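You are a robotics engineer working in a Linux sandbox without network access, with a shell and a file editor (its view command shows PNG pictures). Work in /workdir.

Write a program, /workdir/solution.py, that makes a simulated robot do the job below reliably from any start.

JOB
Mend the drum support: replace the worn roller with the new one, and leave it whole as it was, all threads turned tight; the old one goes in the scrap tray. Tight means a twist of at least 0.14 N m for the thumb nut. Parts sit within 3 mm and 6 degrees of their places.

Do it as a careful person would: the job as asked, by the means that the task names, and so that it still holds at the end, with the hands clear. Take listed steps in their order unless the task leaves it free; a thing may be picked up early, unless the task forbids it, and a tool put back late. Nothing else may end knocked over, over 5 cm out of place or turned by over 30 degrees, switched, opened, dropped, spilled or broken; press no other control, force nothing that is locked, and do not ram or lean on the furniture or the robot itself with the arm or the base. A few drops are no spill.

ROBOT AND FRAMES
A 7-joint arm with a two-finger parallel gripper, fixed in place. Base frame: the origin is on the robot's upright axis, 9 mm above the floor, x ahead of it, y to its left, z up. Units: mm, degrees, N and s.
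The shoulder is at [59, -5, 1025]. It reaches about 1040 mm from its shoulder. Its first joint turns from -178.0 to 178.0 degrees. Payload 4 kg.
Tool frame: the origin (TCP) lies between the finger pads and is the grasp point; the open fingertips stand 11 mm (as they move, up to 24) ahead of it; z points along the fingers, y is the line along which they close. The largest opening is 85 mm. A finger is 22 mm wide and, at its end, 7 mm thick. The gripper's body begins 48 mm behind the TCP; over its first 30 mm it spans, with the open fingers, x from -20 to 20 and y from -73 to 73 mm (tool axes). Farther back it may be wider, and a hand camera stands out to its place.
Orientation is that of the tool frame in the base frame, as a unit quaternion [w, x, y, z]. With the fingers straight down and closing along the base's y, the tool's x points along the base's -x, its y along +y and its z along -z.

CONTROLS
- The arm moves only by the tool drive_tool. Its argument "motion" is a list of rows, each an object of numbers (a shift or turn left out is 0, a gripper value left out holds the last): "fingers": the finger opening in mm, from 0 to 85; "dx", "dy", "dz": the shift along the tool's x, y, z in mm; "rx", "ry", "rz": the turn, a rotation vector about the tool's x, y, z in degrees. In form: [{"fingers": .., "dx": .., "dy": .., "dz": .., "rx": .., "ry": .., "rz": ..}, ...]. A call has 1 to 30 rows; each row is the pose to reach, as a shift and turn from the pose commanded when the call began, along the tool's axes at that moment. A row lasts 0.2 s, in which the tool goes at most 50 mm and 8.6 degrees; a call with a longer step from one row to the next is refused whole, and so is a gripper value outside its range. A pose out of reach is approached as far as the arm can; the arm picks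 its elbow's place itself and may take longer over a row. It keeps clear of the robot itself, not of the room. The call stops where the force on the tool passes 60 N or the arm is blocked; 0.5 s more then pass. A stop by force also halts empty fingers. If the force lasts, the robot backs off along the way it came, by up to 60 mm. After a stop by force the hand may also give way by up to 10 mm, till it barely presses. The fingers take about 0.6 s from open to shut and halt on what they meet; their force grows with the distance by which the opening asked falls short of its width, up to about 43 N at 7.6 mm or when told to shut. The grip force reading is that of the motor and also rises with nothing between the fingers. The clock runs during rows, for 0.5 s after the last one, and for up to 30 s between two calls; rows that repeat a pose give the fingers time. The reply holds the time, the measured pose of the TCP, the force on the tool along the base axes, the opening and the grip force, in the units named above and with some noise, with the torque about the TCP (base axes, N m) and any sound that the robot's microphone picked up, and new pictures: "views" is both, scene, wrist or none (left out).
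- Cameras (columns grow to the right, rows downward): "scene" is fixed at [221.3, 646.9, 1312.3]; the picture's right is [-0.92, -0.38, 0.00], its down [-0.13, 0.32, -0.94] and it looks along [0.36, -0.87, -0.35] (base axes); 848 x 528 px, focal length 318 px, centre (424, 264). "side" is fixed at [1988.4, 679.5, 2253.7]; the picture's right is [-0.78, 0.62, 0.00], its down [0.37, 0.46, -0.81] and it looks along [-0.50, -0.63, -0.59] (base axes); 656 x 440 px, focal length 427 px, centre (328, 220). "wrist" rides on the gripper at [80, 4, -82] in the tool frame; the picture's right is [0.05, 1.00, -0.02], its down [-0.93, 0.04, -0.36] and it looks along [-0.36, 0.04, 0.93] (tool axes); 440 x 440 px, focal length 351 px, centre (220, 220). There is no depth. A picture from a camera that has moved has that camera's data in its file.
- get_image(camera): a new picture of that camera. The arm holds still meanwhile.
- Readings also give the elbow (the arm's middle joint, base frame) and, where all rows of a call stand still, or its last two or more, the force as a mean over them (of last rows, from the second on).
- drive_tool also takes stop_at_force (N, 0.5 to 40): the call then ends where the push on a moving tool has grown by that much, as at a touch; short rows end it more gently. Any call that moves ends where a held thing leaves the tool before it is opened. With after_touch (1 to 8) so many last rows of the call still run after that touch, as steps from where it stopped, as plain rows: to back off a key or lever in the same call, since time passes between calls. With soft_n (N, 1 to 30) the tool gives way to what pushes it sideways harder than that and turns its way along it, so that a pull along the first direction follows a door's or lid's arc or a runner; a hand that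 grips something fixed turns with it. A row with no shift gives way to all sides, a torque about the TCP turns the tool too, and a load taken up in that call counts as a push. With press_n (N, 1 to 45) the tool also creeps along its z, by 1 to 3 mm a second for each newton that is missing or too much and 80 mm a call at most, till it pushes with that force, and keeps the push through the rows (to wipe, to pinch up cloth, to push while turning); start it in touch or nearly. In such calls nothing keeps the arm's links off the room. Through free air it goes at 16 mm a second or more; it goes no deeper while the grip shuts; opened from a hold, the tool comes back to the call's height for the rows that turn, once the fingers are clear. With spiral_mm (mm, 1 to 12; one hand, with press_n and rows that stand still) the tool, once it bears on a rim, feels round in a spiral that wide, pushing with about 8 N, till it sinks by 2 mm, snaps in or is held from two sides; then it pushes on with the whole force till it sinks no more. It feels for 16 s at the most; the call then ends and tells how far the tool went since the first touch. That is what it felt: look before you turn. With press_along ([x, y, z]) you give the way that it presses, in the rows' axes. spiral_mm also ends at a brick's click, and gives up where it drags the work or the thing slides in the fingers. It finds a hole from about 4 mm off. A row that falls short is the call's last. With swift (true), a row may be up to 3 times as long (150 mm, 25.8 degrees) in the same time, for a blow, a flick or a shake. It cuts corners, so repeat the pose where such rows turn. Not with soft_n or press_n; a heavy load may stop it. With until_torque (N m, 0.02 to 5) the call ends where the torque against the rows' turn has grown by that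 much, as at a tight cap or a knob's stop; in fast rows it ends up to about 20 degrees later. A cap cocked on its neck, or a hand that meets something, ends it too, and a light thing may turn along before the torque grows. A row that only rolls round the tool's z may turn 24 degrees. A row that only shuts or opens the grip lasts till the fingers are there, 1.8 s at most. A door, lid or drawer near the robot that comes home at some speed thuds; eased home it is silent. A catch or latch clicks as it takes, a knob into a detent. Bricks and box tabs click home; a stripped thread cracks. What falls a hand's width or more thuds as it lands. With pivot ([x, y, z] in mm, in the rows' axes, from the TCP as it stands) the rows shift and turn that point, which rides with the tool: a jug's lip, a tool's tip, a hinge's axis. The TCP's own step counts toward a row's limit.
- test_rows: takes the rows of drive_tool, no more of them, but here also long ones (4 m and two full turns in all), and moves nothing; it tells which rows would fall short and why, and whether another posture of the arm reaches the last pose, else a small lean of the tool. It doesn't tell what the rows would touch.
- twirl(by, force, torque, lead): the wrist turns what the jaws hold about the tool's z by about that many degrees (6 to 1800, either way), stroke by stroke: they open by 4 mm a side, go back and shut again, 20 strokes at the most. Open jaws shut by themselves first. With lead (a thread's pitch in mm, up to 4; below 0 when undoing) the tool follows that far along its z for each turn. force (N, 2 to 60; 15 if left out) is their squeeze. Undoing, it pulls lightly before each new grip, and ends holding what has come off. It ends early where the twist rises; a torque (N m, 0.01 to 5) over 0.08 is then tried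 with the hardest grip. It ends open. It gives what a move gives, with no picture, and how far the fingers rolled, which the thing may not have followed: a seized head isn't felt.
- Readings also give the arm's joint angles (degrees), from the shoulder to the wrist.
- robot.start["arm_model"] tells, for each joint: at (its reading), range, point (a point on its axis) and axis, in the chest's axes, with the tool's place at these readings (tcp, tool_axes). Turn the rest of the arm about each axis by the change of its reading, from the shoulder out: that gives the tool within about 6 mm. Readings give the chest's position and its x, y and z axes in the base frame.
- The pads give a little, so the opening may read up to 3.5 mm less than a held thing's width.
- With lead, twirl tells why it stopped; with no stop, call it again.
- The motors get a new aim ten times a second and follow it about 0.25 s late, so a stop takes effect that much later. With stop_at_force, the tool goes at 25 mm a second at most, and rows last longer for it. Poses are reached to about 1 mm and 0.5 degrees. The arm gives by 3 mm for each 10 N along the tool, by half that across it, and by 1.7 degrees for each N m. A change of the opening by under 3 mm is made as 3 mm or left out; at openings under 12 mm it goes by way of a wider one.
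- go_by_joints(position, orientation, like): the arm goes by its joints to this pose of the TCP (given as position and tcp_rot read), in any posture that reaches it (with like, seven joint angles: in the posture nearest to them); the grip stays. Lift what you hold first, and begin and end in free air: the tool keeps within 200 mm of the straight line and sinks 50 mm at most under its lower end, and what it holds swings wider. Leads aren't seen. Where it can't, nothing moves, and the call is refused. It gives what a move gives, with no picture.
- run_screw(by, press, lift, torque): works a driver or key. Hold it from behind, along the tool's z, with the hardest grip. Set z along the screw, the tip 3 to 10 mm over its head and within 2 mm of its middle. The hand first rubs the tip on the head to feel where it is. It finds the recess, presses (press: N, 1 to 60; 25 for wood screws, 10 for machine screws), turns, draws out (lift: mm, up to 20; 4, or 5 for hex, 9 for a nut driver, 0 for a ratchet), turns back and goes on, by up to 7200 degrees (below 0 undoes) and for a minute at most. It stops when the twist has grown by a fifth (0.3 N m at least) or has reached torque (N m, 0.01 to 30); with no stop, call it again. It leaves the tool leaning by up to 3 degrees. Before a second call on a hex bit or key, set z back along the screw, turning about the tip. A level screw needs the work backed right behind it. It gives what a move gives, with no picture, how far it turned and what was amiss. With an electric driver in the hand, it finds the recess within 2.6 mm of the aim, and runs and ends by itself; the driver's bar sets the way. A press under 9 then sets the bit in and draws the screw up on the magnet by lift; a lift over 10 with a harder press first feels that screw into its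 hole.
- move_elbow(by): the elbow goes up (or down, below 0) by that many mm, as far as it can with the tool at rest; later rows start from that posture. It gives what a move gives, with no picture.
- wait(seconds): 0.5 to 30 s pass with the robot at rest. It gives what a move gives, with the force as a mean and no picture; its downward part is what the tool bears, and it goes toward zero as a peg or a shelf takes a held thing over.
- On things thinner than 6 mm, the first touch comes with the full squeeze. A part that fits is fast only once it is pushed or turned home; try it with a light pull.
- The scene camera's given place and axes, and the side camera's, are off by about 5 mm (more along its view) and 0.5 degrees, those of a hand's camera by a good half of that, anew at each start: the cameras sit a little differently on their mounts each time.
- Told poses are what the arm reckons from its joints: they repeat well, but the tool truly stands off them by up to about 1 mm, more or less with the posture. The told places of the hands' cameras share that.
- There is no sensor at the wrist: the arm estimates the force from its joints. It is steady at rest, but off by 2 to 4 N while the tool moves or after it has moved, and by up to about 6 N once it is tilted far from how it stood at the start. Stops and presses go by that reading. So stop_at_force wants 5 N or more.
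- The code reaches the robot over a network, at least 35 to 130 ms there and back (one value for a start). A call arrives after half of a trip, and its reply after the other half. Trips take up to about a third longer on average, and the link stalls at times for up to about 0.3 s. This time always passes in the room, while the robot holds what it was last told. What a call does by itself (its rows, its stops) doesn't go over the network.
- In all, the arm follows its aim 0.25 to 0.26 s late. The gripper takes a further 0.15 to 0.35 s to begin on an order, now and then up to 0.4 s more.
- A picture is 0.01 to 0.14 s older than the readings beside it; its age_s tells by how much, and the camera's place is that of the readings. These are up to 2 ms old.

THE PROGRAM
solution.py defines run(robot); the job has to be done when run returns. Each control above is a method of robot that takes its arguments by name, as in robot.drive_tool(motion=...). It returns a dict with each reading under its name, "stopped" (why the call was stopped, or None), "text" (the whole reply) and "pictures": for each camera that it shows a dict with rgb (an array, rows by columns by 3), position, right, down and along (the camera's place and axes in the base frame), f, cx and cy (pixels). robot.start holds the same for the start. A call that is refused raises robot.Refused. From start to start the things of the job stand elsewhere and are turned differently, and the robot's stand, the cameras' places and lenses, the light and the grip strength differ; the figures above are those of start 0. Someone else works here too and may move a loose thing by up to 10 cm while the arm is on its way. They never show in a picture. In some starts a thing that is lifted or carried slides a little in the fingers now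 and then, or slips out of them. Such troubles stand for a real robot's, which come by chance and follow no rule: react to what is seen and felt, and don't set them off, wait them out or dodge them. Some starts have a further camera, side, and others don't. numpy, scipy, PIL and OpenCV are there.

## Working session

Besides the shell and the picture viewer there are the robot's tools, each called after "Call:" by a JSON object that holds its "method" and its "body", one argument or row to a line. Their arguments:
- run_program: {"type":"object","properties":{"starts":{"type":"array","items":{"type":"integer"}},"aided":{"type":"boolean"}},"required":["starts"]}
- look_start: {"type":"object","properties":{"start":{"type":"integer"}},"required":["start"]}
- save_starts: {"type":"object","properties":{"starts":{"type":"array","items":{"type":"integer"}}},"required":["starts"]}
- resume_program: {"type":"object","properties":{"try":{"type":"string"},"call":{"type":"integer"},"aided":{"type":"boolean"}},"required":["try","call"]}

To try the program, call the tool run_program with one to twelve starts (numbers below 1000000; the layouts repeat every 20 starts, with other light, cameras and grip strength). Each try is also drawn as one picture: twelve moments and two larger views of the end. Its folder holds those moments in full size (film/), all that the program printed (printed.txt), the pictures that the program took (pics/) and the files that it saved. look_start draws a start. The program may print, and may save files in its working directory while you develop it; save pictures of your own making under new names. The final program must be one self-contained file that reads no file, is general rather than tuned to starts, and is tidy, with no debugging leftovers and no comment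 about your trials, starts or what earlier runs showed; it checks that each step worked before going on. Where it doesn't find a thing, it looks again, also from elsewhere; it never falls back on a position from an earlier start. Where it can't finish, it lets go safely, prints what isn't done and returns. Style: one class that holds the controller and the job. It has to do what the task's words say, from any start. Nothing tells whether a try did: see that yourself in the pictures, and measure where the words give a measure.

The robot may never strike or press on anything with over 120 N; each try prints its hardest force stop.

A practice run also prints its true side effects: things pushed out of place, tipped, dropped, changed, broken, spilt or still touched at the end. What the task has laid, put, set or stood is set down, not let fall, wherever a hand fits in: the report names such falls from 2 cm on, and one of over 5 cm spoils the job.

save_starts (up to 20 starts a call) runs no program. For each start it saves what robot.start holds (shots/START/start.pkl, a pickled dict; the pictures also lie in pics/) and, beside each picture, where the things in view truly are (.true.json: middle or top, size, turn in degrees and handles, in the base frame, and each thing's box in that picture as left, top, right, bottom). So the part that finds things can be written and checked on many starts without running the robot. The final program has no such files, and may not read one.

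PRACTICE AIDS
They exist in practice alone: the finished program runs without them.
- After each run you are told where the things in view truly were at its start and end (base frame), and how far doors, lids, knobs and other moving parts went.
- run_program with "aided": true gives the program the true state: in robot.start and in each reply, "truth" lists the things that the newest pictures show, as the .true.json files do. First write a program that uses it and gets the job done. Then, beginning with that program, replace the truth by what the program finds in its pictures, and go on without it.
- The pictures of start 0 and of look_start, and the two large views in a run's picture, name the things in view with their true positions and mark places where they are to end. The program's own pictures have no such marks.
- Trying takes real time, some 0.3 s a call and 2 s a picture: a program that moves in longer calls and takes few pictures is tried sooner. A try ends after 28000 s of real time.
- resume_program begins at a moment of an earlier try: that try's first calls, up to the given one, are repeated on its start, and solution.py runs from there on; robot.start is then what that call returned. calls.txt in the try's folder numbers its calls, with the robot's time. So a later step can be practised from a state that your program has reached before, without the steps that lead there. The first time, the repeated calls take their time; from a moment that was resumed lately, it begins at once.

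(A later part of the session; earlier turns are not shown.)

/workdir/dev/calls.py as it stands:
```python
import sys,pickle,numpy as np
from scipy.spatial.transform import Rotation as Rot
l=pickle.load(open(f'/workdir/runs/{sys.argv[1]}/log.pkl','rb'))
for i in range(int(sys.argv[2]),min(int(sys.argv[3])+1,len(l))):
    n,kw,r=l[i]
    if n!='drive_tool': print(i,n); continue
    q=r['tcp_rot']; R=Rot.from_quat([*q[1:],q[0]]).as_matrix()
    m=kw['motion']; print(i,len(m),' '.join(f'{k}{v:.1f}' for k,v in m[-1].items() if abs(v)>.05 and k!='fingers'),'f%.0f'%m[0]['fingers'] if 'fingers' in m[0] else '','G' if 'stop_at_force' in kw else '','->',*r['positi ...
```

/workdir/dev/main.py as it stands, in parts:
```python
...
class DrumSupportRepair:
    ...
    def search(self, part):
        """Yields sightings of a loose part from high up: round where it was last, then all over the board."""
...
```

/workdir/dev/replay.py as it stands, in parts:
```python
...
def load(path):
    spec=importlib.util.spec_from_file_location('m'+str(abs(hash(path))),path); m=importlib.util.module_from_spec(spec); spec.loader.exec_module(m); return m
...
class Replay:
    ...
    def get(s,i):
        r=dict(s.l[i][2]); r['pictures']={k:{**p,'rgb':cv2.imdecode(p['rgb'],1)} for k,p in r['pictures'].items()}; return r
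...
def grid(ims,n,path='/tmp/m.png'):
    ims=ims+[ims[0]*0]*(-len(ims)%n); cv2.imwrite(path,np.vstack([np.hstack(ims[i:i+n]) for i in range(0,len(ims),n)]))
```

```bash
cd /workdir && cat > dev/drops.py <<'E'
import sys,pickle,numpy as np,glob,re
NAMES={'nut':'thumb nut','bar':'keeper bar'}
for run in sorted(glob.glob('/workdir/runs/%s*'%sys.argv[1])):
    l=pickle.load(open(run+'/log.pkl','rb')); L=open(run+'/log.txt').read().split('\n'); print('==',run[-11:],open(run+'/printed.txt').read()[:50].strip())
    B=[t for c in l for t in (c[2].get('truth') or []) if t['name']=='roller bracket'][0]; z0=B['foot_top_z'][0]; a=np.radians(B['yaw'])
    for n,line in enumerate(L):
        if ' DROP' in line or ('!!' in line and 'left the tool' in line):
            i=int(line.split()[0]); rest=L[n:]; lost=next((x for x in rest if 'LOST' in x or 'DROP' in x),"('?'"); kind=re.search(r"\('([a-z ?]+)'",lost).group(1)
            out=[]
            for x in rest[1:]:
                w=x.split()
                if 'DROP' in x or 'STEP' in x: break
                if len(w)>2 and w[2] in('pick','on'):
                    r=l[int(w[0])][2]; T=[t for t in r['truth'] if t['name']==NAMES.get(kind,kind)]
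                    t=min(T,key=lambda t:np.hypot(*np.subtract(t['centre'],r['position'])[:2]),default=None)
                    if t:
                        d=np.subtract(t['centre'],B['centre']); rel=(d[0]*np.cos(a)+d[1]*np.sin(a),-d[0]*np.sin(a)+d[1]*np.cos(a))
                        tr='true t%d z%d (%d,%d)'%(t['tilt'],t['foot_top_z'][0]-z0,*rel)
                    else: tr='none'
                    out.append('%s:%s %s s%s %s'%(w[0],w[2],x.split(') ')[1].split()[0] if w[2]=='pick' else '',w[-1],tr))
                elif len(w)>2 and w[2] in('tip','blocked'): out.append(' '.join(w[2:6]))
                elif '!!' in x and 'torque' not in x: out.append(x[:60])
            print('  ',' '.join(line.split()[:11])[:62],'->','; '.join(out[:int(sys.argv[2]) if len(sys.argv)>2 else 9]))
E
python dev/drops.py 015; grep -h ' board' runs/015*/log.txt
```

```text
== 015_start35 Stopped: the worn roller was not found. Not done:
   242 !! stopped in row 16: the held thing left the -> 247:on  s0.99 true t0 z17 (-57,2); 258 !! None ['heard: thud']; 259 !! None ['heard: thud, thud']
   259 DROP ('worn roller', 1) row 5 9 [-269, 58, -155] -> 
   264 DROP ('worn roller', 1) row 2 5 [50, 1, 155] -> 
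== 015_start40 The roller is replaced, both nuts are tight and th
   197 DROP ('bar', 0) row 0 1 [0, 0, -19] [525.5, -> 201:on  s0.99 true t0 z56 (0,-3)
   281 DROP ('new roller', 1) row 0 3 [0, 0, -111] -> 288:pick 0 s0.99 true t0 z0 (107,108); 305:on  s1.00 true t0 z18 (-70,-2)
== 015_start41 Stopped: the nut could not be picked up. Not done:
   114 DROP ('nut', -1) row 1 3 [-85, -59, 0] [371.8, -> 127:pick 180 s0.95 none; tip -25 0.00 0.00; 146 !! stopped in row 2: the held thing left the tool; the c; tip 55 7.98 40.00; 162:pick 180 s0.89 true t180 z0 (-138,103); tip -25 0.00 0.00; 179 !! stopped in row 2: the held thing left the tool; the c; tip 55 8.08 40.00; 190:pick 180 s0.81 true t180 z0 (-137,104)
   146 !! stopped in row 2: the held thing left the -> tip 55 7.98 40.00; 162:pick 180 s0.89 true t180 z0 (-138,103); tip -25 0.00 0.00; 179 !! stopped in row 2: the held thing left the tool; the c; tip 55 8.08 40.00; 190:pick 180 s0.81 true t180 z0 (-137,104); tip -25 0.00 0.00; 208 !! stopped in row 2: the held thing left the tool; the c; tip 55 7.98 40.00
   179 !! stopped in row 2: the held thing left the -> tip 55 8.08 40.00; 190:pick 180 s0.81 true t180 z0 (-137,104); tip -25 0.00 0.00; 208 !! stopped in row 2: the held thing left the tool; the c; tip 55 7.98 40.00; 219:pick 180 s0.92 true t180 z0 (-136,102); 232:pick 180 s0.94 true t180 z0 (-136,103); 243:pick 180 s0.88 true t180 z0 (-135,104); tip -25 0.00 0.00
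   208 !! stopped in row 2: the held thing left the -> tip 55 7.98 40.00; 219:pick 180 s0.92 true t180 z0 (-136,102); 232:pick 180 s0.94 true t180 z0 (-136,103); 243:pick 180 s0.88 true t180 z0 (-135,104); tip -25 0.00 0.00; 261 !! stopped in row 2: the held thing left the tool; the c; tip 55 7.88 40.00; 272:pick 180 s0.94 true t180 z0 (-138,80); 291:pick 180 s0.86 true t180 z0 (-133,95)
   261 !! stopped in row 2: the held thing left the -> tip 55 7.88 40.00; 272:pick 180 s0.94 true t180 z0 (-138,80); 291:pick 180 s0.86 true t180 z0 (-133,95); tip -25 0.00 0.00; 309 !! stopped in row 2: the held thing left the tool; the c; tip 55 8.18 40.00
   309 !! stopped in row 2: the held thing left the -> tip 55 8.18 40.00
== 015_start44 The roller is replaced, both nuts are tight and th
   187 DROP ('nut', 1) row 0 3 [32, 108, 0] [448.9, -> 197:pick 180 s0.84 true t180 z0 (-172,1); tip -25 0.00 27.60; tip 55 0.00 41.20; 227:pick 90 s0.88 true t90 z-6 (-238,34); tip -25 0.00 27.60; tip 55 0.00 40.30; 257:pick 0 s0.97 true t0 z0 (-236,31)
   296 DROP ('spacer', 1) row 4 5 [175, 34, 0] [373.5, -> 303:pick 0 s0.93 true t0 z0 (-250,25)
   326 DROP ('worn roller', 1) row 7 10 [-319, 41, -155] -> 347:pick 0 s0.91 true t180 z0 (159,1)
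   380 DROP ('new roller', 1) row 0 1 [0, 0, 27] -> 386:on  s1.00 true t0 z17 (-69,-10); 388:on  s1.00 true t0 z17 (-69,-10)
32 t57  board 223.81 748.25 -50.19 149.55
34 t58  board 223.43 706.55 -52.31 152.21
29 t44  board 231.45 753.40 -88.96 159.39
32 t55  board 224.14 724.91 -40.19 147.51
```

```bash
cd /workdir && python dev/calls.py 015_start41 128 152 25; grep '!!' runs/015_start41/log.txt | grep -v 'left the' | cut -c1-200; grep -v -e candidate -e ' spot ' runs/015_start41/log.txt | awk '$1>=127 && $1<=152 || $1>=219 && $1<=243'| cut -c1-150; python dev/calls.py 015_start44 208 222
```

```text
128 1 dx-0.6 dy0.1   -> 309.7 -590.1 808.2 y150.2 ln 0.2 -0.2 F 0.9 -2.3 -0.8 T 0.01 w 39.6 
129 11 dz50.3  G -> 308.7 -589.9 757.1 y150.2 ln 0.1 -0.1 F -0.2 -2.1 0.3 T -0.04 w 39.6 
130 1 dx0.1 dy0.2   -> 308.9 -589.9 757.3 y150.2 ln 0.2 -0.2 F 0.0 -2.2 0.1 T -0.03 w 39.6 
131 1 dx0.2 dy0.2   -> 308.9 -589.9 757.3 y150.2 ln 0.2 -0.2 F -0.2 -2.2 0.4 T -0.03 w 39.6 
132 1 dx0.2 dy0.2   -> 309.3 -588.8 757.3 y150.2 ln 0.2 -0.2 F -0.2 -2.1 0.7 T -0.03 w 39.6 
133 1  f0  -> 309.2 -588.9 757.5 y150.2 ln 0.2 -0.2 F -0.3 -2.9 0.5 T -0.03 w 26.3 
134 1    -> 309.2 -588.9 757.5 y150.2 ln 0.2 -0.2 F -0.4 -2.8 0.7 T -0.03 w 26.3 
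135 3 dz-117.3   -> 309.5 -589.2 874.4 y150.2 ln 0.2 -0.2 F 0.3 -0.2 -2.6 T -0.01 w 26.3 
136 12 dx44.6 dy445.3 rz-91.5   -> 492.8 -181.6 873.8 y-118.5 ln 0.2 -0.0 F 0.4 -2.2 -1.6 T -0.07 w 26.3 
137 2 rz-30.4   -> 492.2 -180.3 873.6 y-88.2 ln -0.2 -0.0 F 1.1 -2.2 0.8 T 0.12 w 26.3 
138 2 dz67.8   -> 492.4 -180.5 805.8 y-88.2 ln -0.2 -0.0 F 0.7 -3.0 -2.7 T 0.05 w 26.3 
139 7 dz32.0  G -> 492.2 -180.4 773.6 y-88.2 ln -0.2 -0.0 F 0.6 -2.2 -0.7 T 0.04 w 26.3 
140 19 dz22.0  G -> 491.8 -180.9 765.9 y-88.2 ln -0.2 -0.0 F -0.7 -1.4 1.6 T -0.01 w 26.3 stopped in row 10: the fo
141 1  f40  -> 491.8 -181.0 765.9 y-88.2 ln -0.2 -0.0 F -0.3 -1.7 1.4 T -0.01 w 40.3 
142 3 dy0.3 dz-108.1 rx0.2   -> 492.0 -180.8 874.3 y-88.2 ln 0.2 -0.1 F -1.5 -2.7 -1.0 T -0.02 w 40.3 
143 4 dx9.3 dz62.1 ry-25.0   -> 493.0 -189.1 812.8 y-87.6 ln -0.7 24.1 F 1.5 -0.3 0.8 T 0.07 w 40.3 
144 15 dx19.0 dz40.8  G -> 492.4 -190.3 766.9 y-87.8 ln -0.6 24.2 F 0.4 -1.0 -0.8 T -0.06 w 40.3 
145 1  f0  -> 494.3 -192.5 772.1 y-87.7 ln -0.3 24.1 F 1.6 -2.6 7.7 T -0.04 w 0.0 
146 2 dx-19.0 dz-40.8   -> 492.2 -189.8 812.4 y-87.8 ln -0.5 24.0 F 0.3 -1.8 -0.6 T -0.03 w 0.0 stopped in row 2: the hel
147 1 dx0.6 dy0.1 dz0.3 rx-0.2 ry-0.3 rz0.3   -> 492.3 -189.9 812.5 y-87.8 ln -0.7 24.1 F 0.1 -0.5 0.3 T 0.0 w 0.0 
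148 11 dx-22.6 dz13.2 ry80.0   -> 491.1 -164.3 809.9 y-88.1 ln 1.3 -46.9 F -0.5 -2.6 2.1 T 0.14 w 0.0 
149 15 dx-36.9 dz25.8  G -> 490.9 -164.0 772.4 y-88.0 ln 1.3 -46.8 F -1.8 -0.4 5.2 T 0.2 w 0.0 stopped in row 15: the fo
150 1  f40  -> 490.9 -164.0 772.4 y-88.0 ln 1.3 -46.8 F -1.6 -1.2 4.5 T 0.16 w 40.0 
151 2 dx36.7 dy0.1 dz-26.0 rx0.3 ry0.3   -> 490.9 -164.0 817.4 y-88.2 ln 2.0 -46.8 F 0.8 -3.1 1.7 T -0.19 w 40.0 
152 7 dx46.4 dz-32.5 ry-55.0   -> 491.0 -164.2 874.7 y-88.1 ln 0.2 -0.4 F 0.0 -0.7 1.1 T -0.06 w 40.0 
113 !! None ['heard: thud']
127 t226  pick ('nut', -1) 180 [ 308.72 -589.35  730.73] -8.26 0.00 0.95
133 t234  grasp ('nut', -1) -0.52
134 t235   in hand [ 0.48 -0.08 26.76] 150.20 0.80
140 t249  set down ('nut', -1) -0.25 [-0.7, -1.4, 1.6]
145 t258  tip -25 0.00 0.00 [1.6, -2.6, 7.7]
146 !! stopped in row 2: the held thing left the tool; the commanded pose is now the measured one []
150 t268  tip 55 7.98 40.00 [-1.6, -1.2, 4.5]
219 t375  pick ('nut', -1) 180 [ 502.63 -177.93  740.06] 1.07 0.00 0.92
225 t382  grasp ('nut', -1) -9.52
229 t388    tint nut 0.35
229 t388    tint nut 0.37
232 t391  pick ('nut', -1) 180 [ 503.63 -177.61  739.21] 0.22 0.00 0.94
236 t397  grasp ('nut', -1) -9.52
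240 t403    tint nut 0.36
240 t403    tint nut 0.37
243 t408  pick ('nut', -1) 180 [ 504.3  -178.    739.38] 0.39 0.00 0.88
208 7 dz32.0  G -> 381.9 425.0 781.2 y164.3 ln -0.1 0.0 F 1.6 1.4 1.2 T -0.02 w 27.6 
209 19 dz22.0  G -> 381.8 425.3 773.1 y164.3 ln -0.1 0.0 F 1.3 1.5 3.0 T 0.16 w 27.6 stopped in r
210 1  f41  -> 381.7 425.3 773.0 y164.3 ln -0.1 0.0 F 1.2 1.5 2.7 T 0.16 w 41.2 
211 3 dx0.2 dz-108.8 ry-0.1   -> 381.3 425.7 882.6 y164.3 ln -0.1 0.1 F 1.6 1.9 1.3 T -0.24 w 41.5 
212 4 dx8.2 dy0.3 dz62.2 ry-25.0   -> 374.5 427.8 820.2 y164.1 ln 23.6 -6.6 F 0.8 1.7 0.7 T -0.26 w 41.2 
213 15 dx19.0 dz40.8  G -> 374.1 428.1 774.5 y164.1 ln 23.4 -6.4 F 1.2 2.2 0.4 T -0.15 w 41.2 
214 1  f0  -> 374.1 427.9 774.4 y164.1 ln 23.4 -6.4 F 1.1 2.1 0.5 T -0.13 w 27.6 
215 2 dx-19.0 dz-40.8   -> 374.0 427.5 819.4 y164.1 ln 23.4 -6.5 F 2.1 1.7 -0.6 T -0.26 w 27.6 
216 10 dx-22.7 dz12.7 ry80.0   -> 398.7 420.7 817.6 y164.9 ln -45.3 12.9 F 0.9 -0.2 1.2 T 0.04 w 27.6 
217 15 dx-36.9 dz25.8  G -> 399.2 421.2 773.9 y165.0 ln -45.3 12.7 F -0.2 -2.1 4.1 T -0.12 w 27.6 
218 1  f41  -> 399.0 420.7 772.6 y165.0 ln -45.3 12.7 F -0.8 -1.4 2.1 T -0.15 w 41.2 
219 2 dx36.9 dz-25.8   -> 399.0 420.9 818.2 y164.9 ln -45.2 12.8 F 0.4 -0.8 1.5 T -0.21 w 41.2 
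220 7 dx52.5 dz-36.8 ry-55.0   -> 399.5 420.7 881.5 y164.0 ln 0.2 0.1 F 0.9 1.4 -0.1 T 0.01 w 41.2 
221 1 dx-22.9 dy0.2 rz-0.3 f85  -> 420.9 414.3 881.7 y164.6 ln 0.0 0.0 F -0.1 1.3 1.2 T -0.01 w 85.2 
222 1    -> 420.9 414.3 881.8 y164.6 ln 0.0 0.0 F -0.1 1.3 1.2 T -0.01 w 85.2 
```

```bash
cd /workdir && python dev/calls.py 015_start41 219 227 25; python dev/calls.py 015_start41 233 237 25; python dev/calls.py 015_start41 176 179 25;python dev/calls.py 015_start41 205 208 25; python dev/calls.py 015_start41 258 261 25; python dev/calls.py 015_start41 272 280 25; grep -n "60" runs/015_start41/calls.txt | grep -i -e force | head -3; python - <<'E'
import pickle,numpy as np,cv2,sys
sys.path.insert(0,'dev')
from replay import grid
l=pickle.load(open(f'/workdir/runs/015_start41/log.pkl','rb'))
for i,c in enumerate(l):
    if c[2].get('stopped') and 'grew' not in c[2]['stopped'] and 'left' not in c[2]['stopped']: print(i,c[2]['stopped'])
grid([cv2.imdecode(l[i][2]['pictures']['wrist']['rgb'],1)[...,::-1].copy() for i in (162,219,232)],3)
E
```

```text
219 1    -> 502.9 -177.7 807.7 y-89.7 ln 0.0 -0.2 F 2.8 -1.1 1.7 T 0.04 w 40.3 
220 1 dx-0.1   -> 502.9 -177.6 807.6 y-89.7 ln 0.0 -0.2 F 2.7 -1.0 1.5 T 0.04 w 40.3 
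221 9 dz42.0  G -> 503.8 -177.4 766.2 y-89.7 ln -0.1 -0.2 F 2.9 -2.4 -0.1 T -0.04 w 40.3 
222 1 dx0.1 dy0.6   -> 502.6 -176.9 765.9 y-89.7 ln 0.0 -0.2 F 3.0 -3.8 0.0 T -0.05 w 40.3 
223 1 dx0.2   -> 502.4 -178.0 766.0 y-89.7 ln 0.0 -0.2 F 4.2 -2.7 0.1 T -0.09 w 40.3 
224 1 dx-0.2 dy-0.1   -> 502.3 -177.9 765.9 y-89.7 ln 0.0 -0.2 F 4.1 -2.9 0.3 T -0.08 w 40.3 
225 1  f0  -> 503.1 -177.3 769.7 y-89.7 ln 0.0 -0.3 F -0.5 -1.3 8.1 T -0.06 w 17.3 
226 1  f40  -> 503.6 -177.2 769.7 y-89.7 ln -0.1 -0.2 F 0.5 -1.9 0.4 T -0.05 w 40.0 
227 3 dz-109.0   -> 501.6 -176.9 875.7 y-89.8 ln 0.3 -0.3 F -0.2 -2.3 -0.6 T -0.14 w 40.0 
233 1 dx0.2 dy-0.1   -> 504.0 -177.0 808.2 y-90.1 ln 0.2 -0.3 F 2.3 -3.1 0.3 T 0.13 w 39.6 
234 9 dz42.0  G -> 504.4 -177.7 766.5 y-90.1 ln 0.2 -0.3 F 1.2 -0.9 0.4 T -0.04 w 39.6 
235 1 dx-0.1 dy0.4   -> 503.7 -177.4 766.2 y-90.1 ln 0.2 -0.3 F 2.0 -1.2 -0.3 T -0.04 w 39.6 
236 1  f0  -> 504.3 -178.1 769.4 y-90.2 ln 0.4 -0.4 F -1.4 -2.7 5.9 T -0.04 w 17.3 
237 1  f40  -> 504.1 -178.0 769.4 y-90.1 ln 0.2 -0.4 F -0.3 -2.0 0.1 T -0.04 w 40.0 
176 4 dx8.9 dy-0.1 dz62.1 ry-25.0   -> 493.5 -190.3 811.0 y-88.1 ln -0.6 24.4 F -0.7 -1.2 -2.5 T -0.05 w 39.6 
177 15 dx19.0 dz40.8  G -> 493.3 -190.2 766.2 y-88.1 ln -0.5 24.4 F -0.8 0.3 -1.5 T 0.11 w 39.6 
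178 1  f0  -> 494.8 -192.4 772.3 y-88.0 ln -0.1 24.3 F 1.0 -1.6 8.3 T 0.16 w 0.0 
179 2 dx-19.0 dz-40.8   -> 493.3 -190.3 811.4 y-88.1 ln -0.5 24.4 F -0.5 -1.0 -2.0 T -0.08 w 0.0 stopped in row 2: the hel
205 4 dx8.7 dy0.2 dz62.1 ry-25.0   -> 492.7 -188.8 811.5 y-88.1 ln -0.8 24.4 F -1.7 0.5 0.8 T -0.12 w 39.6 
206 15 dx19.0 dz40.8  G -> 492.3 -189.0 766.1 y-88.2 ln -0.7 24.4 F 0.9 0.2 -0.6 T 0.09 w 39.6 
207 1  f0  -> 494.3 -192.2 772.9 y-88.0 ln -0.3 24.1 F 0.7 -4.3 11.2 T 0.06 w 0.0 
208 2 dx-19.0 dz-40.8   -> 492.1 -189.6 810.9 y-88.2 ln -0.7 24.2 F -0.9 0.3 -1.1 T -0.06 w 0.0 stopped in row 2: the hel
258 4 dx9.5 dy-0.3 dz62.1 ry-25.0   -> 494.5 -189.9 811.2 y-87.6 ln -0.9 24.6 F 0.0 -0.2 -1.1 T 0.05 w 39.6 
259 15 dx19.0 dz40.8  G -> 493.7 -190.3 765.8 y-87.8 ln -0.8 24.5 F 0.5 -3.3 -0.9 T 0.01 w 39.6 
260 1  f0  -> 494.9 -193.3 772.3 y-87.9 ln -0.4 24.2 F -1.3 -2.9 11.3 T 0.04 w 0.0 
261 2 dx-19.0 dz-40.8   -> 493.2 -189.9 810.3 y-87.8 ln -0.9 24.3 F 1.1 -1.6 -0.4 T 0.11 w 0.0 stopped in row 2: the hel
272 1    -> 481.1 -176.0 808.0 y-88.1 ln -0.2 -0.0 F 0.2 -1.0 -1.0 T -0.04 w 39.6 
273 1 dx0.2   -> 481.1 -176.1 808.0 y-88.1 ln -0.2 -0.0 F 0.3 -1.1 -1.0 T -0.04 w 39.6 
274 9 dz42.0  G -> 481.1 -176.1 765.5 y-88.1 ln -0.3 -0.0 F 1.7 -1.2 0.8 T -0.1 w 39.6 
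275 1 dy0.2   -> 481.2 -176.1 765.9 y-88.1 ln -0.2 -0.0 F 1.7 -1.1 1.0 T -0.11 w 39.6 
276 1 dy0.2   -> 481.2 -176.1 765.9 y-88.1 ln -0.2 -0.0 F 1.7 -1.2 0.9 T -0.1 w 39.6 
277 1 dy0.2   -> 481.2 -176.1 765.9 y-88.1 ln -0.2 -0.0 F 1.7 -1.1 1.0 T -0.1 w 39.6 
278 1  f0  -> 481.3 -176.1 766.0 y-88.1 ln -0.2 -0.0 F 1.8 -1.0 1.1 T -0.11 w 26.6 
279 1    -> 481.3 -176.1 766.0 y-88.1 ln -0.2 -0.0 F 1.8 -0.9 1.3 T -0.1 w 26.6 
280 3 dz-109.0   -> 480.0 -175.1 875.5 y-88.1 ln -0.2 -0.0 F 0.2 0.1 0.5 T 0.01 w 26.6 
24 stopped in row 15: the force on the tool changed by as much as was asked; the commanded pose now lies on the row's line, as far along as the tool got
140 stopped in row 10: the force on the tool changed by as much as was asked; the commanded pose now lies on the row's line, as far along as the tool got
149 stopped in row 15: the force on the tool changed by as much as was asked; the commanded pose now lies on the row's line, as far along as the tool got
173 stopped in row 10: the force on the tool changed by as much as was asked; the commanded pose now lies on the row's line, as far along as the tool got
182 stopped in row 15: the force on the tool changed by as much as was asked; the commanded pose now lies on the row's line, as far along as the tool got
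202 stopped in row 11: the force on the tool changed by as much as was asked; the commanded pose now lies on the row's line, as far along as the tool got
211 stopped in row 16: the force on the tool changed by as much as was asked; the commanded pose now lies on the row's line, as far along as the tool got
255 stopped in row 10: the force on the tool changed by as much as was asked; the commanded pose now lies on the row's line, as far along as the tool got
264 stopped in row 14: the force on the tool changed by as much as was asked; the commanded pose now lies on the row's line, as far along as the tool got
284 stopped in row 4: the force on the tool passed its limit at 60 N (the readings are from after the stop); the commanded pose is now the measured one
303 stopped in row 11: the force on the tool changed by as much as was asked; the commanded pose now lies on the row's line, as far along as the tool got
312 stopped in row 16: the force on the tool changed by as much as was asked; the commanded pose now lies on the row's line, as far along as the tool got
```

View /tmp/m.png

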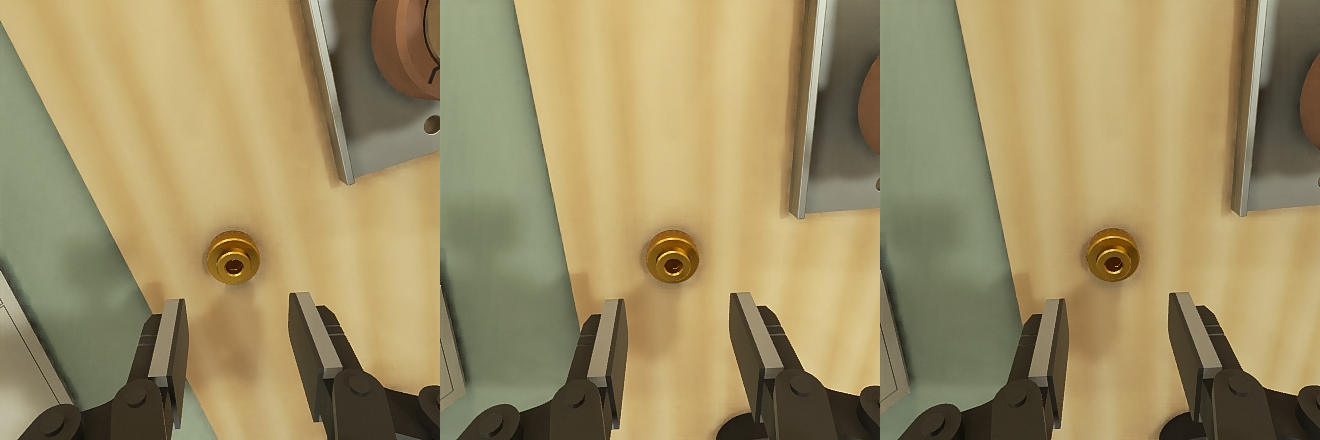

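```bash
cd /workdir && wc -l dev/main.py && sed -n 1,420p dev/main.py
```

```text
1289 dev/main.py
"""Replaces the worn roller of a dryer's drum support and screws the support together again.

All things are found in the wrist camera's pictures by fitting edge models to them.
Units are mm, degrees, N and N m. The bracket's x axis points at the end that is mended.
"""
from contextlib import suppress
from types import SimpleNamespace as Record

import cv2
import numpy as np
from scipy.optimize import least_squares
from scipy.spatial.transform import Rotation


class DrumSupportRepair:
    UP = np.array([0.0, 0.0, 1.0])
    BENCH_LEVELS = (715, 745, 775)  # heights at which the first sweep looks for the bracket
    TRAVEL = 135                    # height of the TCP over the board while it crosses the work
    OVERVIEW = 290                  # the same for pictures of a wide area
    SWING = 150                     # how far the wrist rolls with ease, either way from camera outward

    # Nominal sizes; the scale of the actual parts is measured.
    STUD_X, STUD_TOP, PITCH = 70.0, 76.0, 1.25
    # seat: height of the foot when mounted; waist: of the widest band; tips: of the gripping fingertips;
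    # tint: bounds on red against blue, relative to the steel plate, on a ring (radius, height).
    PARTS = {
        'worn roller': Record(seat=18, height=22, width=55.7, waist=11, tips=4, ring=(13, 21), tint=(0.06, 1)),
        'new roller': Record(seat=18, height=22, width=55.7, waist=11, tips=4, ring=(13, 21), tint=(-1, 0.06)),
        'spacer': Record(seat=40, height=16, width=22, waist=8, tips=3, ring=(8.5, 16), tint=(-1, -0.07)),
        'bar': Record(seat=56, height=18, width=8, waist=9, tips=8, ring=(8, 5), tint=(-1, 1)),
        'nut': Record(seat=61, height=16, width=28, waist=11, tips=5, ring=(10, 16), tint=(-0.07, 1)),
    }
    TIGHT = 0.14                    # twist that a tight nut bears

    def __init__(self, robot):
        self.robot = robot
        self.reply = robot.start
        self.arm = self.size_up_arm()
        self.shapes = self.make_shapes()
        self.bias = np.zeros(6)     # error of the wrist camera's told place and axes
        self.scale = 0.965
        self.bracket = None
        self.mounted = {}           # (kind, end) -> how far the part stands above its seat
        self.loose = {}             # (kind, end) -> the part as last seen or set down
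        self.tray = None
        self.held = None            # the part in the fingers, with its pose in the tool frame
        self.thread = {}            # nut -> height over its seat at which it came off
        self.steel_tint = 0.0
        self.board = None
        self.slant = 0              # how far the fingers are tipped toward the camera's side
        self.adopt_measured_pose()

    # ------------------------------------------------------------------ geometry

    @staticmethod
    def bearing(vector):
        return np.degrees(np.arctan2(vector[1], vector[0]))

    @staticmethod
    def direction(angle):
        return np.array([np.cos(np.radians(angle)), np.sin(np.radians(angle)), 0.0])

    @staticmethod
    def nearest(angle, to, period=360):
        return to + (angle - to + period / 2) % period - period / 2

    @staticmethod
    def rotation(vector):
        return cv2.Rodrigues(np.radians(np.asarray(vector, float)))[0]

    @staticmethod
    def ring(radius, z, count, x=0.0, facing=0):
        """Edge rows of a level circle; facing 1 shows only its near side, -1 its far side."""
        angle = np.arange(count) * 2 * np.pi / count
        out = np.c_[np.cos(angle), np.sin(angle), np.zeros(count)]
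        return np.c_[out * radius + [x, 0, z], np.cross([0, 0, 1], out), out * facing, np.ones(count)]

    @staticmethod
    def line(start, stop, count, brightness=1.0):
        along = np.subtract(stop, start) / np.linalg.norm(np.subtract(stop, start))
        return np.c_[np.linspace(start, stop, count), np.tile([*along, 0, 0, 0, brightness], (count, 1))]

    def lying(self, walls):
        """Edge rows of cylinders (radius, from, to) along x: the near halves of the rims, and the outline."""
        rows = []
        for radius, start, stop in walls:
            outline = np.vstack([self.ring(radius, z, 36, facing=5.8) for z in np.arange(start + 1, stop - 0.5, 1.2)])
            outline[:, 3:6] = self.UP
            rows += [outline] + [self.ring(radius, z, int(3 * radius), facing=1) for z in (start, stop)]
        rows = np.vstack(rows)
        rows[:, :9] = np.round(rows[:, :9].reshape(-1, 3) @ self.rotation((0, 90, 0)).T, 6).reshape(-1, 9)
        rows[:, 2] += walls[0][0]
        return [rows], [(0, 0, 11, walls[0][0], 0, 2 * walls[0][0])]

    def make_shapes(self):
        """Edges and bulk of each kind of thing at each tilt, with the origin in the middle of its foot.

        An edge row is a point, its tangent, its facing and the weight of brightness against colour;
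        it shows where the facing's product with the direction to the eye is between 0 and 1.
        A bulk row is a level slice: x, y, half length, half width, rounding, height.
        """
        ring, line = self.ring, self.line
        plate, plate_bulk, bar = [], [(0, 0, 125, 45, 0, 4.7)], []
        for side in (-1, 1):
            plate += [ring(4, 4.7, 20, x=112 * side),
                      line((125 * side, -36, 4.7), (125 * side, 36, 4.7), 14, 0.3),
                      line((-120, 45 * side, 11.3), (120, 45 * side, 11.3), 30, 0.15)]
            plate_bulk += [(0, 43.5 * side, 125, 1.5, 0, 11.3)]
            plate_bulk += [(self.STUD_X * side, 0, 0, 0, 5, z) for z in range(28, 77, 12)]
            bar += [ring(4.6, 5, 20, x=self.STUD_X * side),
                    line((88 * side, -10, 5), (88 * side, 10, 5), 8),
                    line((-85, 12 * side, 5), (85, 12 * side, 5), 30)]
        shapes = {
            ('plate', 0): (plate, plate_bulk),
            ('tray', 0): ([np.zeros((0, 10))], [(0, 0, 50, 50, 7, 29)]),
            ('bar', 0): (bar, [(0, 0, 88, 12, 0.5, 0), (0, 0, 88, 12, 0.5, 5), (0, 0, 28, 4, 0.5, 18)]),
            ('spacer', 0): ([ring(10.9, 15.5, 40, facing=-1), ring(10.9, 0.5, 40, facing=1), ring(5.5, 15.7, 18)],
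                            [(0, 0, 0, 0, 10.8, z) for z in (1, 8, 16)]),
            ('spacer', 90): self.lying([(10.9, -7.7, 7.7)]),
            ('nut', 0): ([ring(13.9, 15.5, 48, facing=-1), ring(13.9, 6.2, 48, facing=1), ring(4.6, 15.5, 16)],
                         [(0, 0, 0, 0, 13.8, z) for z in (7, 16)]),
            ('nut', 90): self.lying([(13.9, -4.8, 4.6), (8.7, -10.7, -5.5)]),
            ('nut', 180): ([ring(13.9, 9.7, 48, facing=-1), ring(13.9, 0.8, 48, facing=1), ring(4.4, 15.7, 16),
                            ring(8.6, 15.7, 32, facing=-1), ring(8.7, 10, 32, facing=1)],
                           [(0, 0, 0, 0, 13.8, z) for z in (1, 10)]),
        }
        for kind in ('worn roller', 'new roller'):
            shapes[kind, 0] = ([ring(27.85, 20, 48, facing=-1), ring(27.85, 2, 48, facing=1), ring(18.85, 21, 40),
                                ring(8.45, 21.4, 20)], [(0, 0, 0, 0, 27.5, z) for z in (2, 11, 20)])
            shapes[kind, 90] = self.lying([(27.85, -9, 9)])
        return {key: Record(edges=np.vstack(edges), bulk=np.array(bulk, float)) for key, (edges, bulk) in shapes.items()}

    def thing(self, kind, place, yaw=0.0, scale=None, tilt=0):
        """A thing that stands upright, or lies tipped by `tilt` toward its yaw."""
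        shape = self.shapes[kind, tilt]
        return self.moved(Record(kind=kind, tilt=tilt, scale=scale or self.scale, **vars(shape)), place, yaw)

    def moved(self, thing, place, yaw=None):
        yaw = thing.yaw if yaw is None else yaw
        pose = dict(place=np.array(place, float), yaw=yaw, axes=self.rotation(yaw * self.UP))
        return Record(**{**vars(thing), **pose})

    @staticmethod
    def is_oblong(thing):
        return thing.kind == 'bar' or thing.tilt == 90

    def seated(self, part, rise=0.0, plate=None):
        """The part as it sits on the bracket, where the stud hides the edges of its bore."""
        (kind, end), plate = part, plate or self.bracket
        offset = plate.scale * np.array([end * self.STUD_X, 0, self.PARTS[kind].seat])
        thing = self.thing(kind, plate.place + plate.axes @ offset + rise * self.UP, plate.yaw, plate.scale)
        thing.edges = thing.edges[np.hypot(*thing.edges[:, :2].T) > 9]
        return thing

    def known_things(self, but=None):
        things = [self.bracket] + [self.seated(part, rise) for part, rise in self.mounted.items() if part != but]
        things += [thing for part, thing in self.loose.items() if part != but]
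        return things + ([self.tray] if self.tray else [])

    @staticmethod
    def edges_of(things):
        return np.vstack([np.c_[t.place + t.scale * t.edges[:, :3] @ t.axes.T, t.edges[:, 3:6] @ t.axes.T,
                                t.edges[:, 6:9] @ t.axes.T, t.edges[:, 9]] for t in things])

    def slices(self, things):
        for thing in things:
            for x, y, length, width, rounding, z in thing.scale * thing.bulk:
                yield Record(middle=thing.place + thing.axes @ [x, y, z], axes=thing.axes[:2, :2],
                             half=(length, width), rounding=rounding)

    @staticmethod
    def distance(points, piece):
        """Level distance of points from a slice, below zero inside it."""
        beyond = np.abs((points[..., :2] - piece.middle[:2]) @ piece.axes) - piece.half
        return np.linalg.norm(np.maximum(beyond, 0), axis=-1) - piece.rounding

    def gap(self, points, things, above=-np.inf):
        """Level distance of points from whatever of the things stands higher than `above`."""
        gaps = [self.distance(points, piece) for piece in self.slices(things) if piece.middle[2] > above]
        return np.min(gaps + [np.full(points.shape[:-1], 999.0)], axis=0)

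    # ------------------------------------------------------------------ arm

    def size_up_arm(self):
        """The shoulder's place, the wrist's easy reach from it, and the length from wrist to TCP."""
        model = self.reply['arm_model']
        foot, shoulder, _, elbow, _, wrist, _ = np.array(model['point'], float)
        return Record(shoulder=np.r_[foot[:2], shoulder[2]] + self.reply['chest position'],
                      reach=np.linalg.norm(elbow - shoulder) + np.linalg.norm(wrist - elbow) - 12,
                      hand=np.linalg.norm(model['tcp'] - wrist))

    def measured_pose(self):
        w, x, y, z = self.reply['tcp_rot']
        return np.array(self.reply['position'], float), Rotation.from_quat([x, y, z, w]).as_matrix()

    def adopt_measured_pose(self):
        """After a stop, rows count from where the tool is; the last joint tells the wrist's winding."""
        self.place, self.axes = self.measured_pose()
        winding = self.bearing(self.place) + self.reply['joint angles'][6]
        self.heading = self.nearest(self.bearing(self.axes[:, 0]), winding)

    @staticmethod
    def fingertips(opening):
        """How far the fingertips stand ahead of the TCP."""
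        return np.sqrt(57.5 ** 2 - (opening / 2 - 5.5) ** 2) - 33

    def waist(self, kind, tilt):
        """Height of the middle of a round part's widest band."""
        part = self.PARTS[kind]
        return self.scale * {0: part.waist, 90: part.width / 2, 180: part.height - part.waist}[tilt]

    def grip_height(self, kind, tilt=0):
        """Height of the TCP over the foot of a gripped part."""
        tips = max(self.waist(kind, tilt) - 6, 2) if tilt else self.PARTS[kind].tips
        return tips + self.fingertips(self.PARTS[kind].width * self.scale)

    def lean_at(self, places):
        """How far the tool has to lean outward for the wrist to stay within reach."""
        span = places - self.arm.shoulder
        length = np.linalg.norm(span, axis=-1)
        cosine = (length ** 2 + self.arm.hand ** 2 - self.arm.reach ** 2) / (2 * length * self.arm.hand)
        return np.degrees(np.maximum(np.arccos(-span[..., 2] / length) - np.arccos(np.clip(cosine, -1, 1)), 0))

    def attitude(self, place, heading):
        """Tool axes with the fingers down and the camera toward `heading`, leaning out where it must."""
        x = self.direction(heading)
        axes = np.column_stack([x, np.cross(x, self.UP), -self.UP]) @ self.rotation((0, self.slant, 0))
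        return self.rotation(self.lean_at(place) * self.direction(self.bearing(place - self.arm.shoulder) - 90)) @ axes

    def drive(self, poses, fingers=None, **options):
        """Runs rows of shift and turn; tells whether they all ran."""
        rows = [dict(zip(('dx', 'dy', 'dz', 'rx', 'ry', 'rz'), map(float, pose))) for pose in poses]
        if fingers is not None:
            rows[0]['fingers'] = float(min(fingers, 85))
        self.reply = self.robot.drive_tool(motion=rows, **options)
        if self.reply['stopped'] or 'out of reach' in self.reply['text']:
            self.adopt_measured_pose()
            return False
        self.place = self.place + self.axes @ poses[-1][:3]
        self.axes = self.axes @ self.rotation(poses[-1][3:])
        return True

    def glide(self, place, heading, step, **options):
        """One straight move, turning on the way."""
        shift = self.axes.T @ (place - self.place)
        turn = Rotation.from_matrix(self.axes.T @ self.attitude(place, heading)).as_rotvec(degrees=True)
        count = int(np.clip(np.ceil(max(np.linalg.norm(shift) / step, np.linalg.norm(turn) / 8)), 1, 30))
        arrived = self.drive([np.r_[shift, turn] * (row + 1) / count for row in range(count)], **options)
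        if arrived:
            self.heading = heading
        return arrived

    def roll(self, angle, press=0.0, advance=0.0, step=23.9, **options):
        """Rolls the tool, clockwise from above, after going down by `press` and while going down by `advance`."""
        count = int(np.ceil(abs(angle) / step))
        shares = np.arange(0 if press else 1, count + 1) / count
        arrived = self.drive([np.array([0, 0, press + advance * k, 0, 0, angle * k]) for k in shares], **options)
        if arrived:
            self.heading -= angle
        return arrived

    def move(self, place, heading=None, fingers=None):
        """Goes straight to a place through free air, then rolls what is left to the heading."""
        heading = self.heading if heading is None else heading
        for _ in range(4):
            on_the_way = min(np.linalg.norm(place - self.place) / 5 + 2, 150)
            passing = self.heading + np.clip(heading - self.heading, -on_the_way, on_the_way)
            if self.glide(place, passing, 40, fingers=fingers):
                if abs(passing - heading) < 0.01 or self.roll(passing - heading):
                    return
            if not self.reply['stopped']:
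                self.reply = self.robot.move_elbow(by=200)
        raise RuntimeError('the arm could not get where it had to go')

    def take_posture(self, place):
        """Goes to a place high up with the elbow over the shoulder, which leaves all joints room both ways."""
        heading = self.inward(place)
        x, y, z, w = Rotation.from_matrix(self.attitude(place, heading)).as_quat().tolist()
        like = [float(angle) for angle in (self.bearing(place), 20, 0, 80, 0, 80, heading - self.bearing(place))]
        with suppress(RuntimeError):
            self.move(place, heading, 85)
        with suppress(self.robot.Refused):
            self.reply = self.robot.go_by_joints(position=place.tolist(), orientation=[w, x, y, z], like=like)
        self.adopt_measured_pose()

    def rise(self, height=TRAVEL):
        level = self.bracket.place[2] + height
        if self.place[2] < level - 1:
            self.move(np.r_[self.place[:2], level])

    def travel(self, place, heading, height=TRAVEL, fingers=None):
        """Crosses the work to stand `height` over the board at a place."""
        self.rise()
        self.move(np.r_[place[:2], self.bracket.place[2] + height], self.nearest(heading, self.bearing(place)), fingers)

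    def inward(self, place):
        """The nearest easy heading at a place that has the camera on the robot's side, looking out."""
        return self.bearing(place) + np.copysign(self.SWING, self.heading - self.bearing(self.place))

    def feel_to(self, level, step=2.0, force=6):
        """Goes up or down to a level, slowly; tells whether something stopped the tool."""
        return not self.glide(np.r_[self.place[:2], level], self.heading, step, stop_at_force=force)

    def centre_on(self, place, yaw=None, tolerance=0.4):
        """Brings the held part, or else the TCP, over a place; each move errs anew, so corrections are damped."""
        for attempt in range(3):
            position = self.carried().place if self.held else self.measured_pose()[0]
            axes = self.carried().axes if self.held else self.measured_pose()[1]
            miss = place - position
            twist = 0 if yaw is None else self.nearest(yaw - self.bearing(axes[:, 0]), 0, 180)
            if np.linalg.norm(miss[:2]) < tolerance and abs(twist) < 0.7 * tolerance:
                return
            shift = 0.4 * miss if attempt else miss + 0.5 * (self.measured_pose()[0] - self.place)
            self.move(self.place + shift * [1, 1, 0], self.heading + twist * (0.4 if attempt else 1))

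    def set_fingers(self, opening):
        self.drive([np.zeros(6)], fingers=opening)

    def carried(self):
        """The held part in the base frame."""
        position, axes = self.measured_pose()
        thing = self.moved(self.held.thing, position + axes @ self.held.place, self.bearing(axes @ self.held.axes[:, 0]))
        thing.axes = axes @ self.held.axes
        return thing

    def note_held(self, part, thing):
        position, axes = self.measured_pose()
        self.held = Record(part=part, place=axes.T @ (thing.place - position), axes=axes.T @ thing.axes,
                           thing=self.thing(thing.kind, thing.place, tilt=thing.tilt))

    def grips(self, kind):
        return -4 < self.reply['gripper_width'] - self.PARTS[kind].width * self.scale < 2.5

    # ------------------------------------------------------------------ camera

    def look(self):
        self.drive([np.zeros(6)], views='wrist')
        picture = self.reply['pictures']['wrist']
        rgb = cv2.GaussianBlur(np.asarray(picture['rgb'], np.float32), (0, 0), 0.7)
        red, green, blue = cv2.split(rgb)
        return Record(rgb=rgb, features=np.dstack([rgb.mean(2), 0.7 * (red - blue), green - (red + blue) / 2]),
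                      eye=np.array(picture['position'], float), focal=picture['f'],
                      axes=np.column_stack([picture['right'], picture['down'], picture['along']]),
                      centre=np.array([picture['cx'], picture['cy']]) - 0.5, tool=self.measured_pose(),
                      opening=self.reply['gripper_width'], held=[self.carried()] if self.held else [])

    def look_at(self, place, height, heading=None, ahead=30):
        """A picture from over a place, or as near as the arm gets; it lies `ahead` of the TCP toward the camera."""
        heading = self.inward(place) if heading is None else heading
        stand = (place - ahead * self.direction(heading))[:2]
        radius = np.linalg.norm(stand)
        with suppress(RuntimeError):
            self.travel(stand * np.clip(radius, 380, 740) / radius, heading, height, None if self.held else 85)
        return self.look()

    def camera(self, view, bias=None):
        bias = self.bias if bias is None else bias
        return view.eye + view.axes @ bias[:3], view.axes @ self.rotation(bias[3:])

    def project(self, view, points, bias=None):
        eye, axes = self.camera(view, bias)
        local = (points - eye) @ axes
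        return view.centre + view.focal * local[..., :2] / np.maximum(local[..., 2:], 1)

    @staticmethod
    def sample(image, pixels):
        return cv2.remap(image, pixels.astype(np.float32), None, cv2.INTER_CUBIC, borderMode=cv2.BORDER_REPLICATE)

    def in_sight(self, view, points, covers=()):
        """Which points lie in the picture, hidden neither by the fingers nor by the covering things."""
        eye = self.camera(view)[0]
        pixels = self.project(view, points)
        seen = ((pixels > 4) & (pixels < np.array(view.rgb.shape[1::-1]) - 5)).all(-1)
        depth = points[..., 2:] - eye[2]
        for piece in self.slices(covers):
            crossing = eye + (points - eye) * (piece.middle[2] - eye[2]) / depth
            seen &= (points[..., 2] > piece.middle[2] - 3) | (self.distance(crossing, piece) >= 0)
        position, axes = view.tool
        eye, points = (eye - position) @ axes, (points - position) @ axes
        for x in (11, 0, -11):
            crossing = eye + (points - eye) * (eye[0] - x) / np.maximum(eye[0] - points[..., :1], 1e-3)
            aside, z = np.abs(crossing[..., 1]) - view.opening / 2, crossing[..., 2]
            finger = (aside > -1) & (z < np.where(aside < 12, self.fingertips(view.opening) + 2, -8))
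            seen &= ~(finger & (points[..., 0] < x + 1))
        return seen

    def plan(self, view, image, middle, half, cell):
        """The image redrawn on a level grid round `middle` (columns along x), and where that is in sight."""
        steps = np.arange(-half, half + 1) * float(cell)
        points = middle + np.dstack([*np.meshgrid(steps, steps), np.zeros((len(steps),) * 2)])
        blur = max(0.4 * cell * view.focal / (view.eye[2] - middle[2]), 0.1)
        redrawn = self.sample(cv2.GaussianBlur(image, (0, 0), blur), self.project(view, points))
        return redrawn, self.in_sight(view, points, view.held)

    @staticmethod
    def tint(rgb):
        return (rgb[..., 0] - rgb[..., 2]) / (rgb.sum(-1) + 30)

    def tint_at(self, view, thing, points):
        pixels = self.project(view, thing.place + thing.scale * np.asarray(points)[:, :3] @ thing.axes.T)
        return np.median(self.tint(self.sample(view.rgb, pixels[None])))

    def has_its_colour(self, view, thing):
        part = self.PARTS[thing.kind]
        skin = self.ring(3, part.width, 12) if thing.tilt == 90 else self.ring(*part.ring, 24)
        tint = self.tint_at(view, thing, skin) - self.steel_tint
        self.log('   tint', thing.kind, tint)  #DBG
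        return part.tint[0] < tint < part.tint[1]

    # ------------------------------------------------------------------ model fitting

    @staticmethod
    def showing(edges, to_eye):
        facing = (edges[:, 6:9] * to_eye).sum(1) / np.linalg.norm(to_eye, axis=-1)
        return (facing >= 0) & (facing <= 1)

    def trace(self, view, things, covers, bias, reach):
        """For each model edge point in sight, the picture's edge within `reach` pixels across it."""
        edges = self.edges_of(things)
        showing = self.showing(edges, self.camera(view, bias)[0] - edges[:, :3])
```

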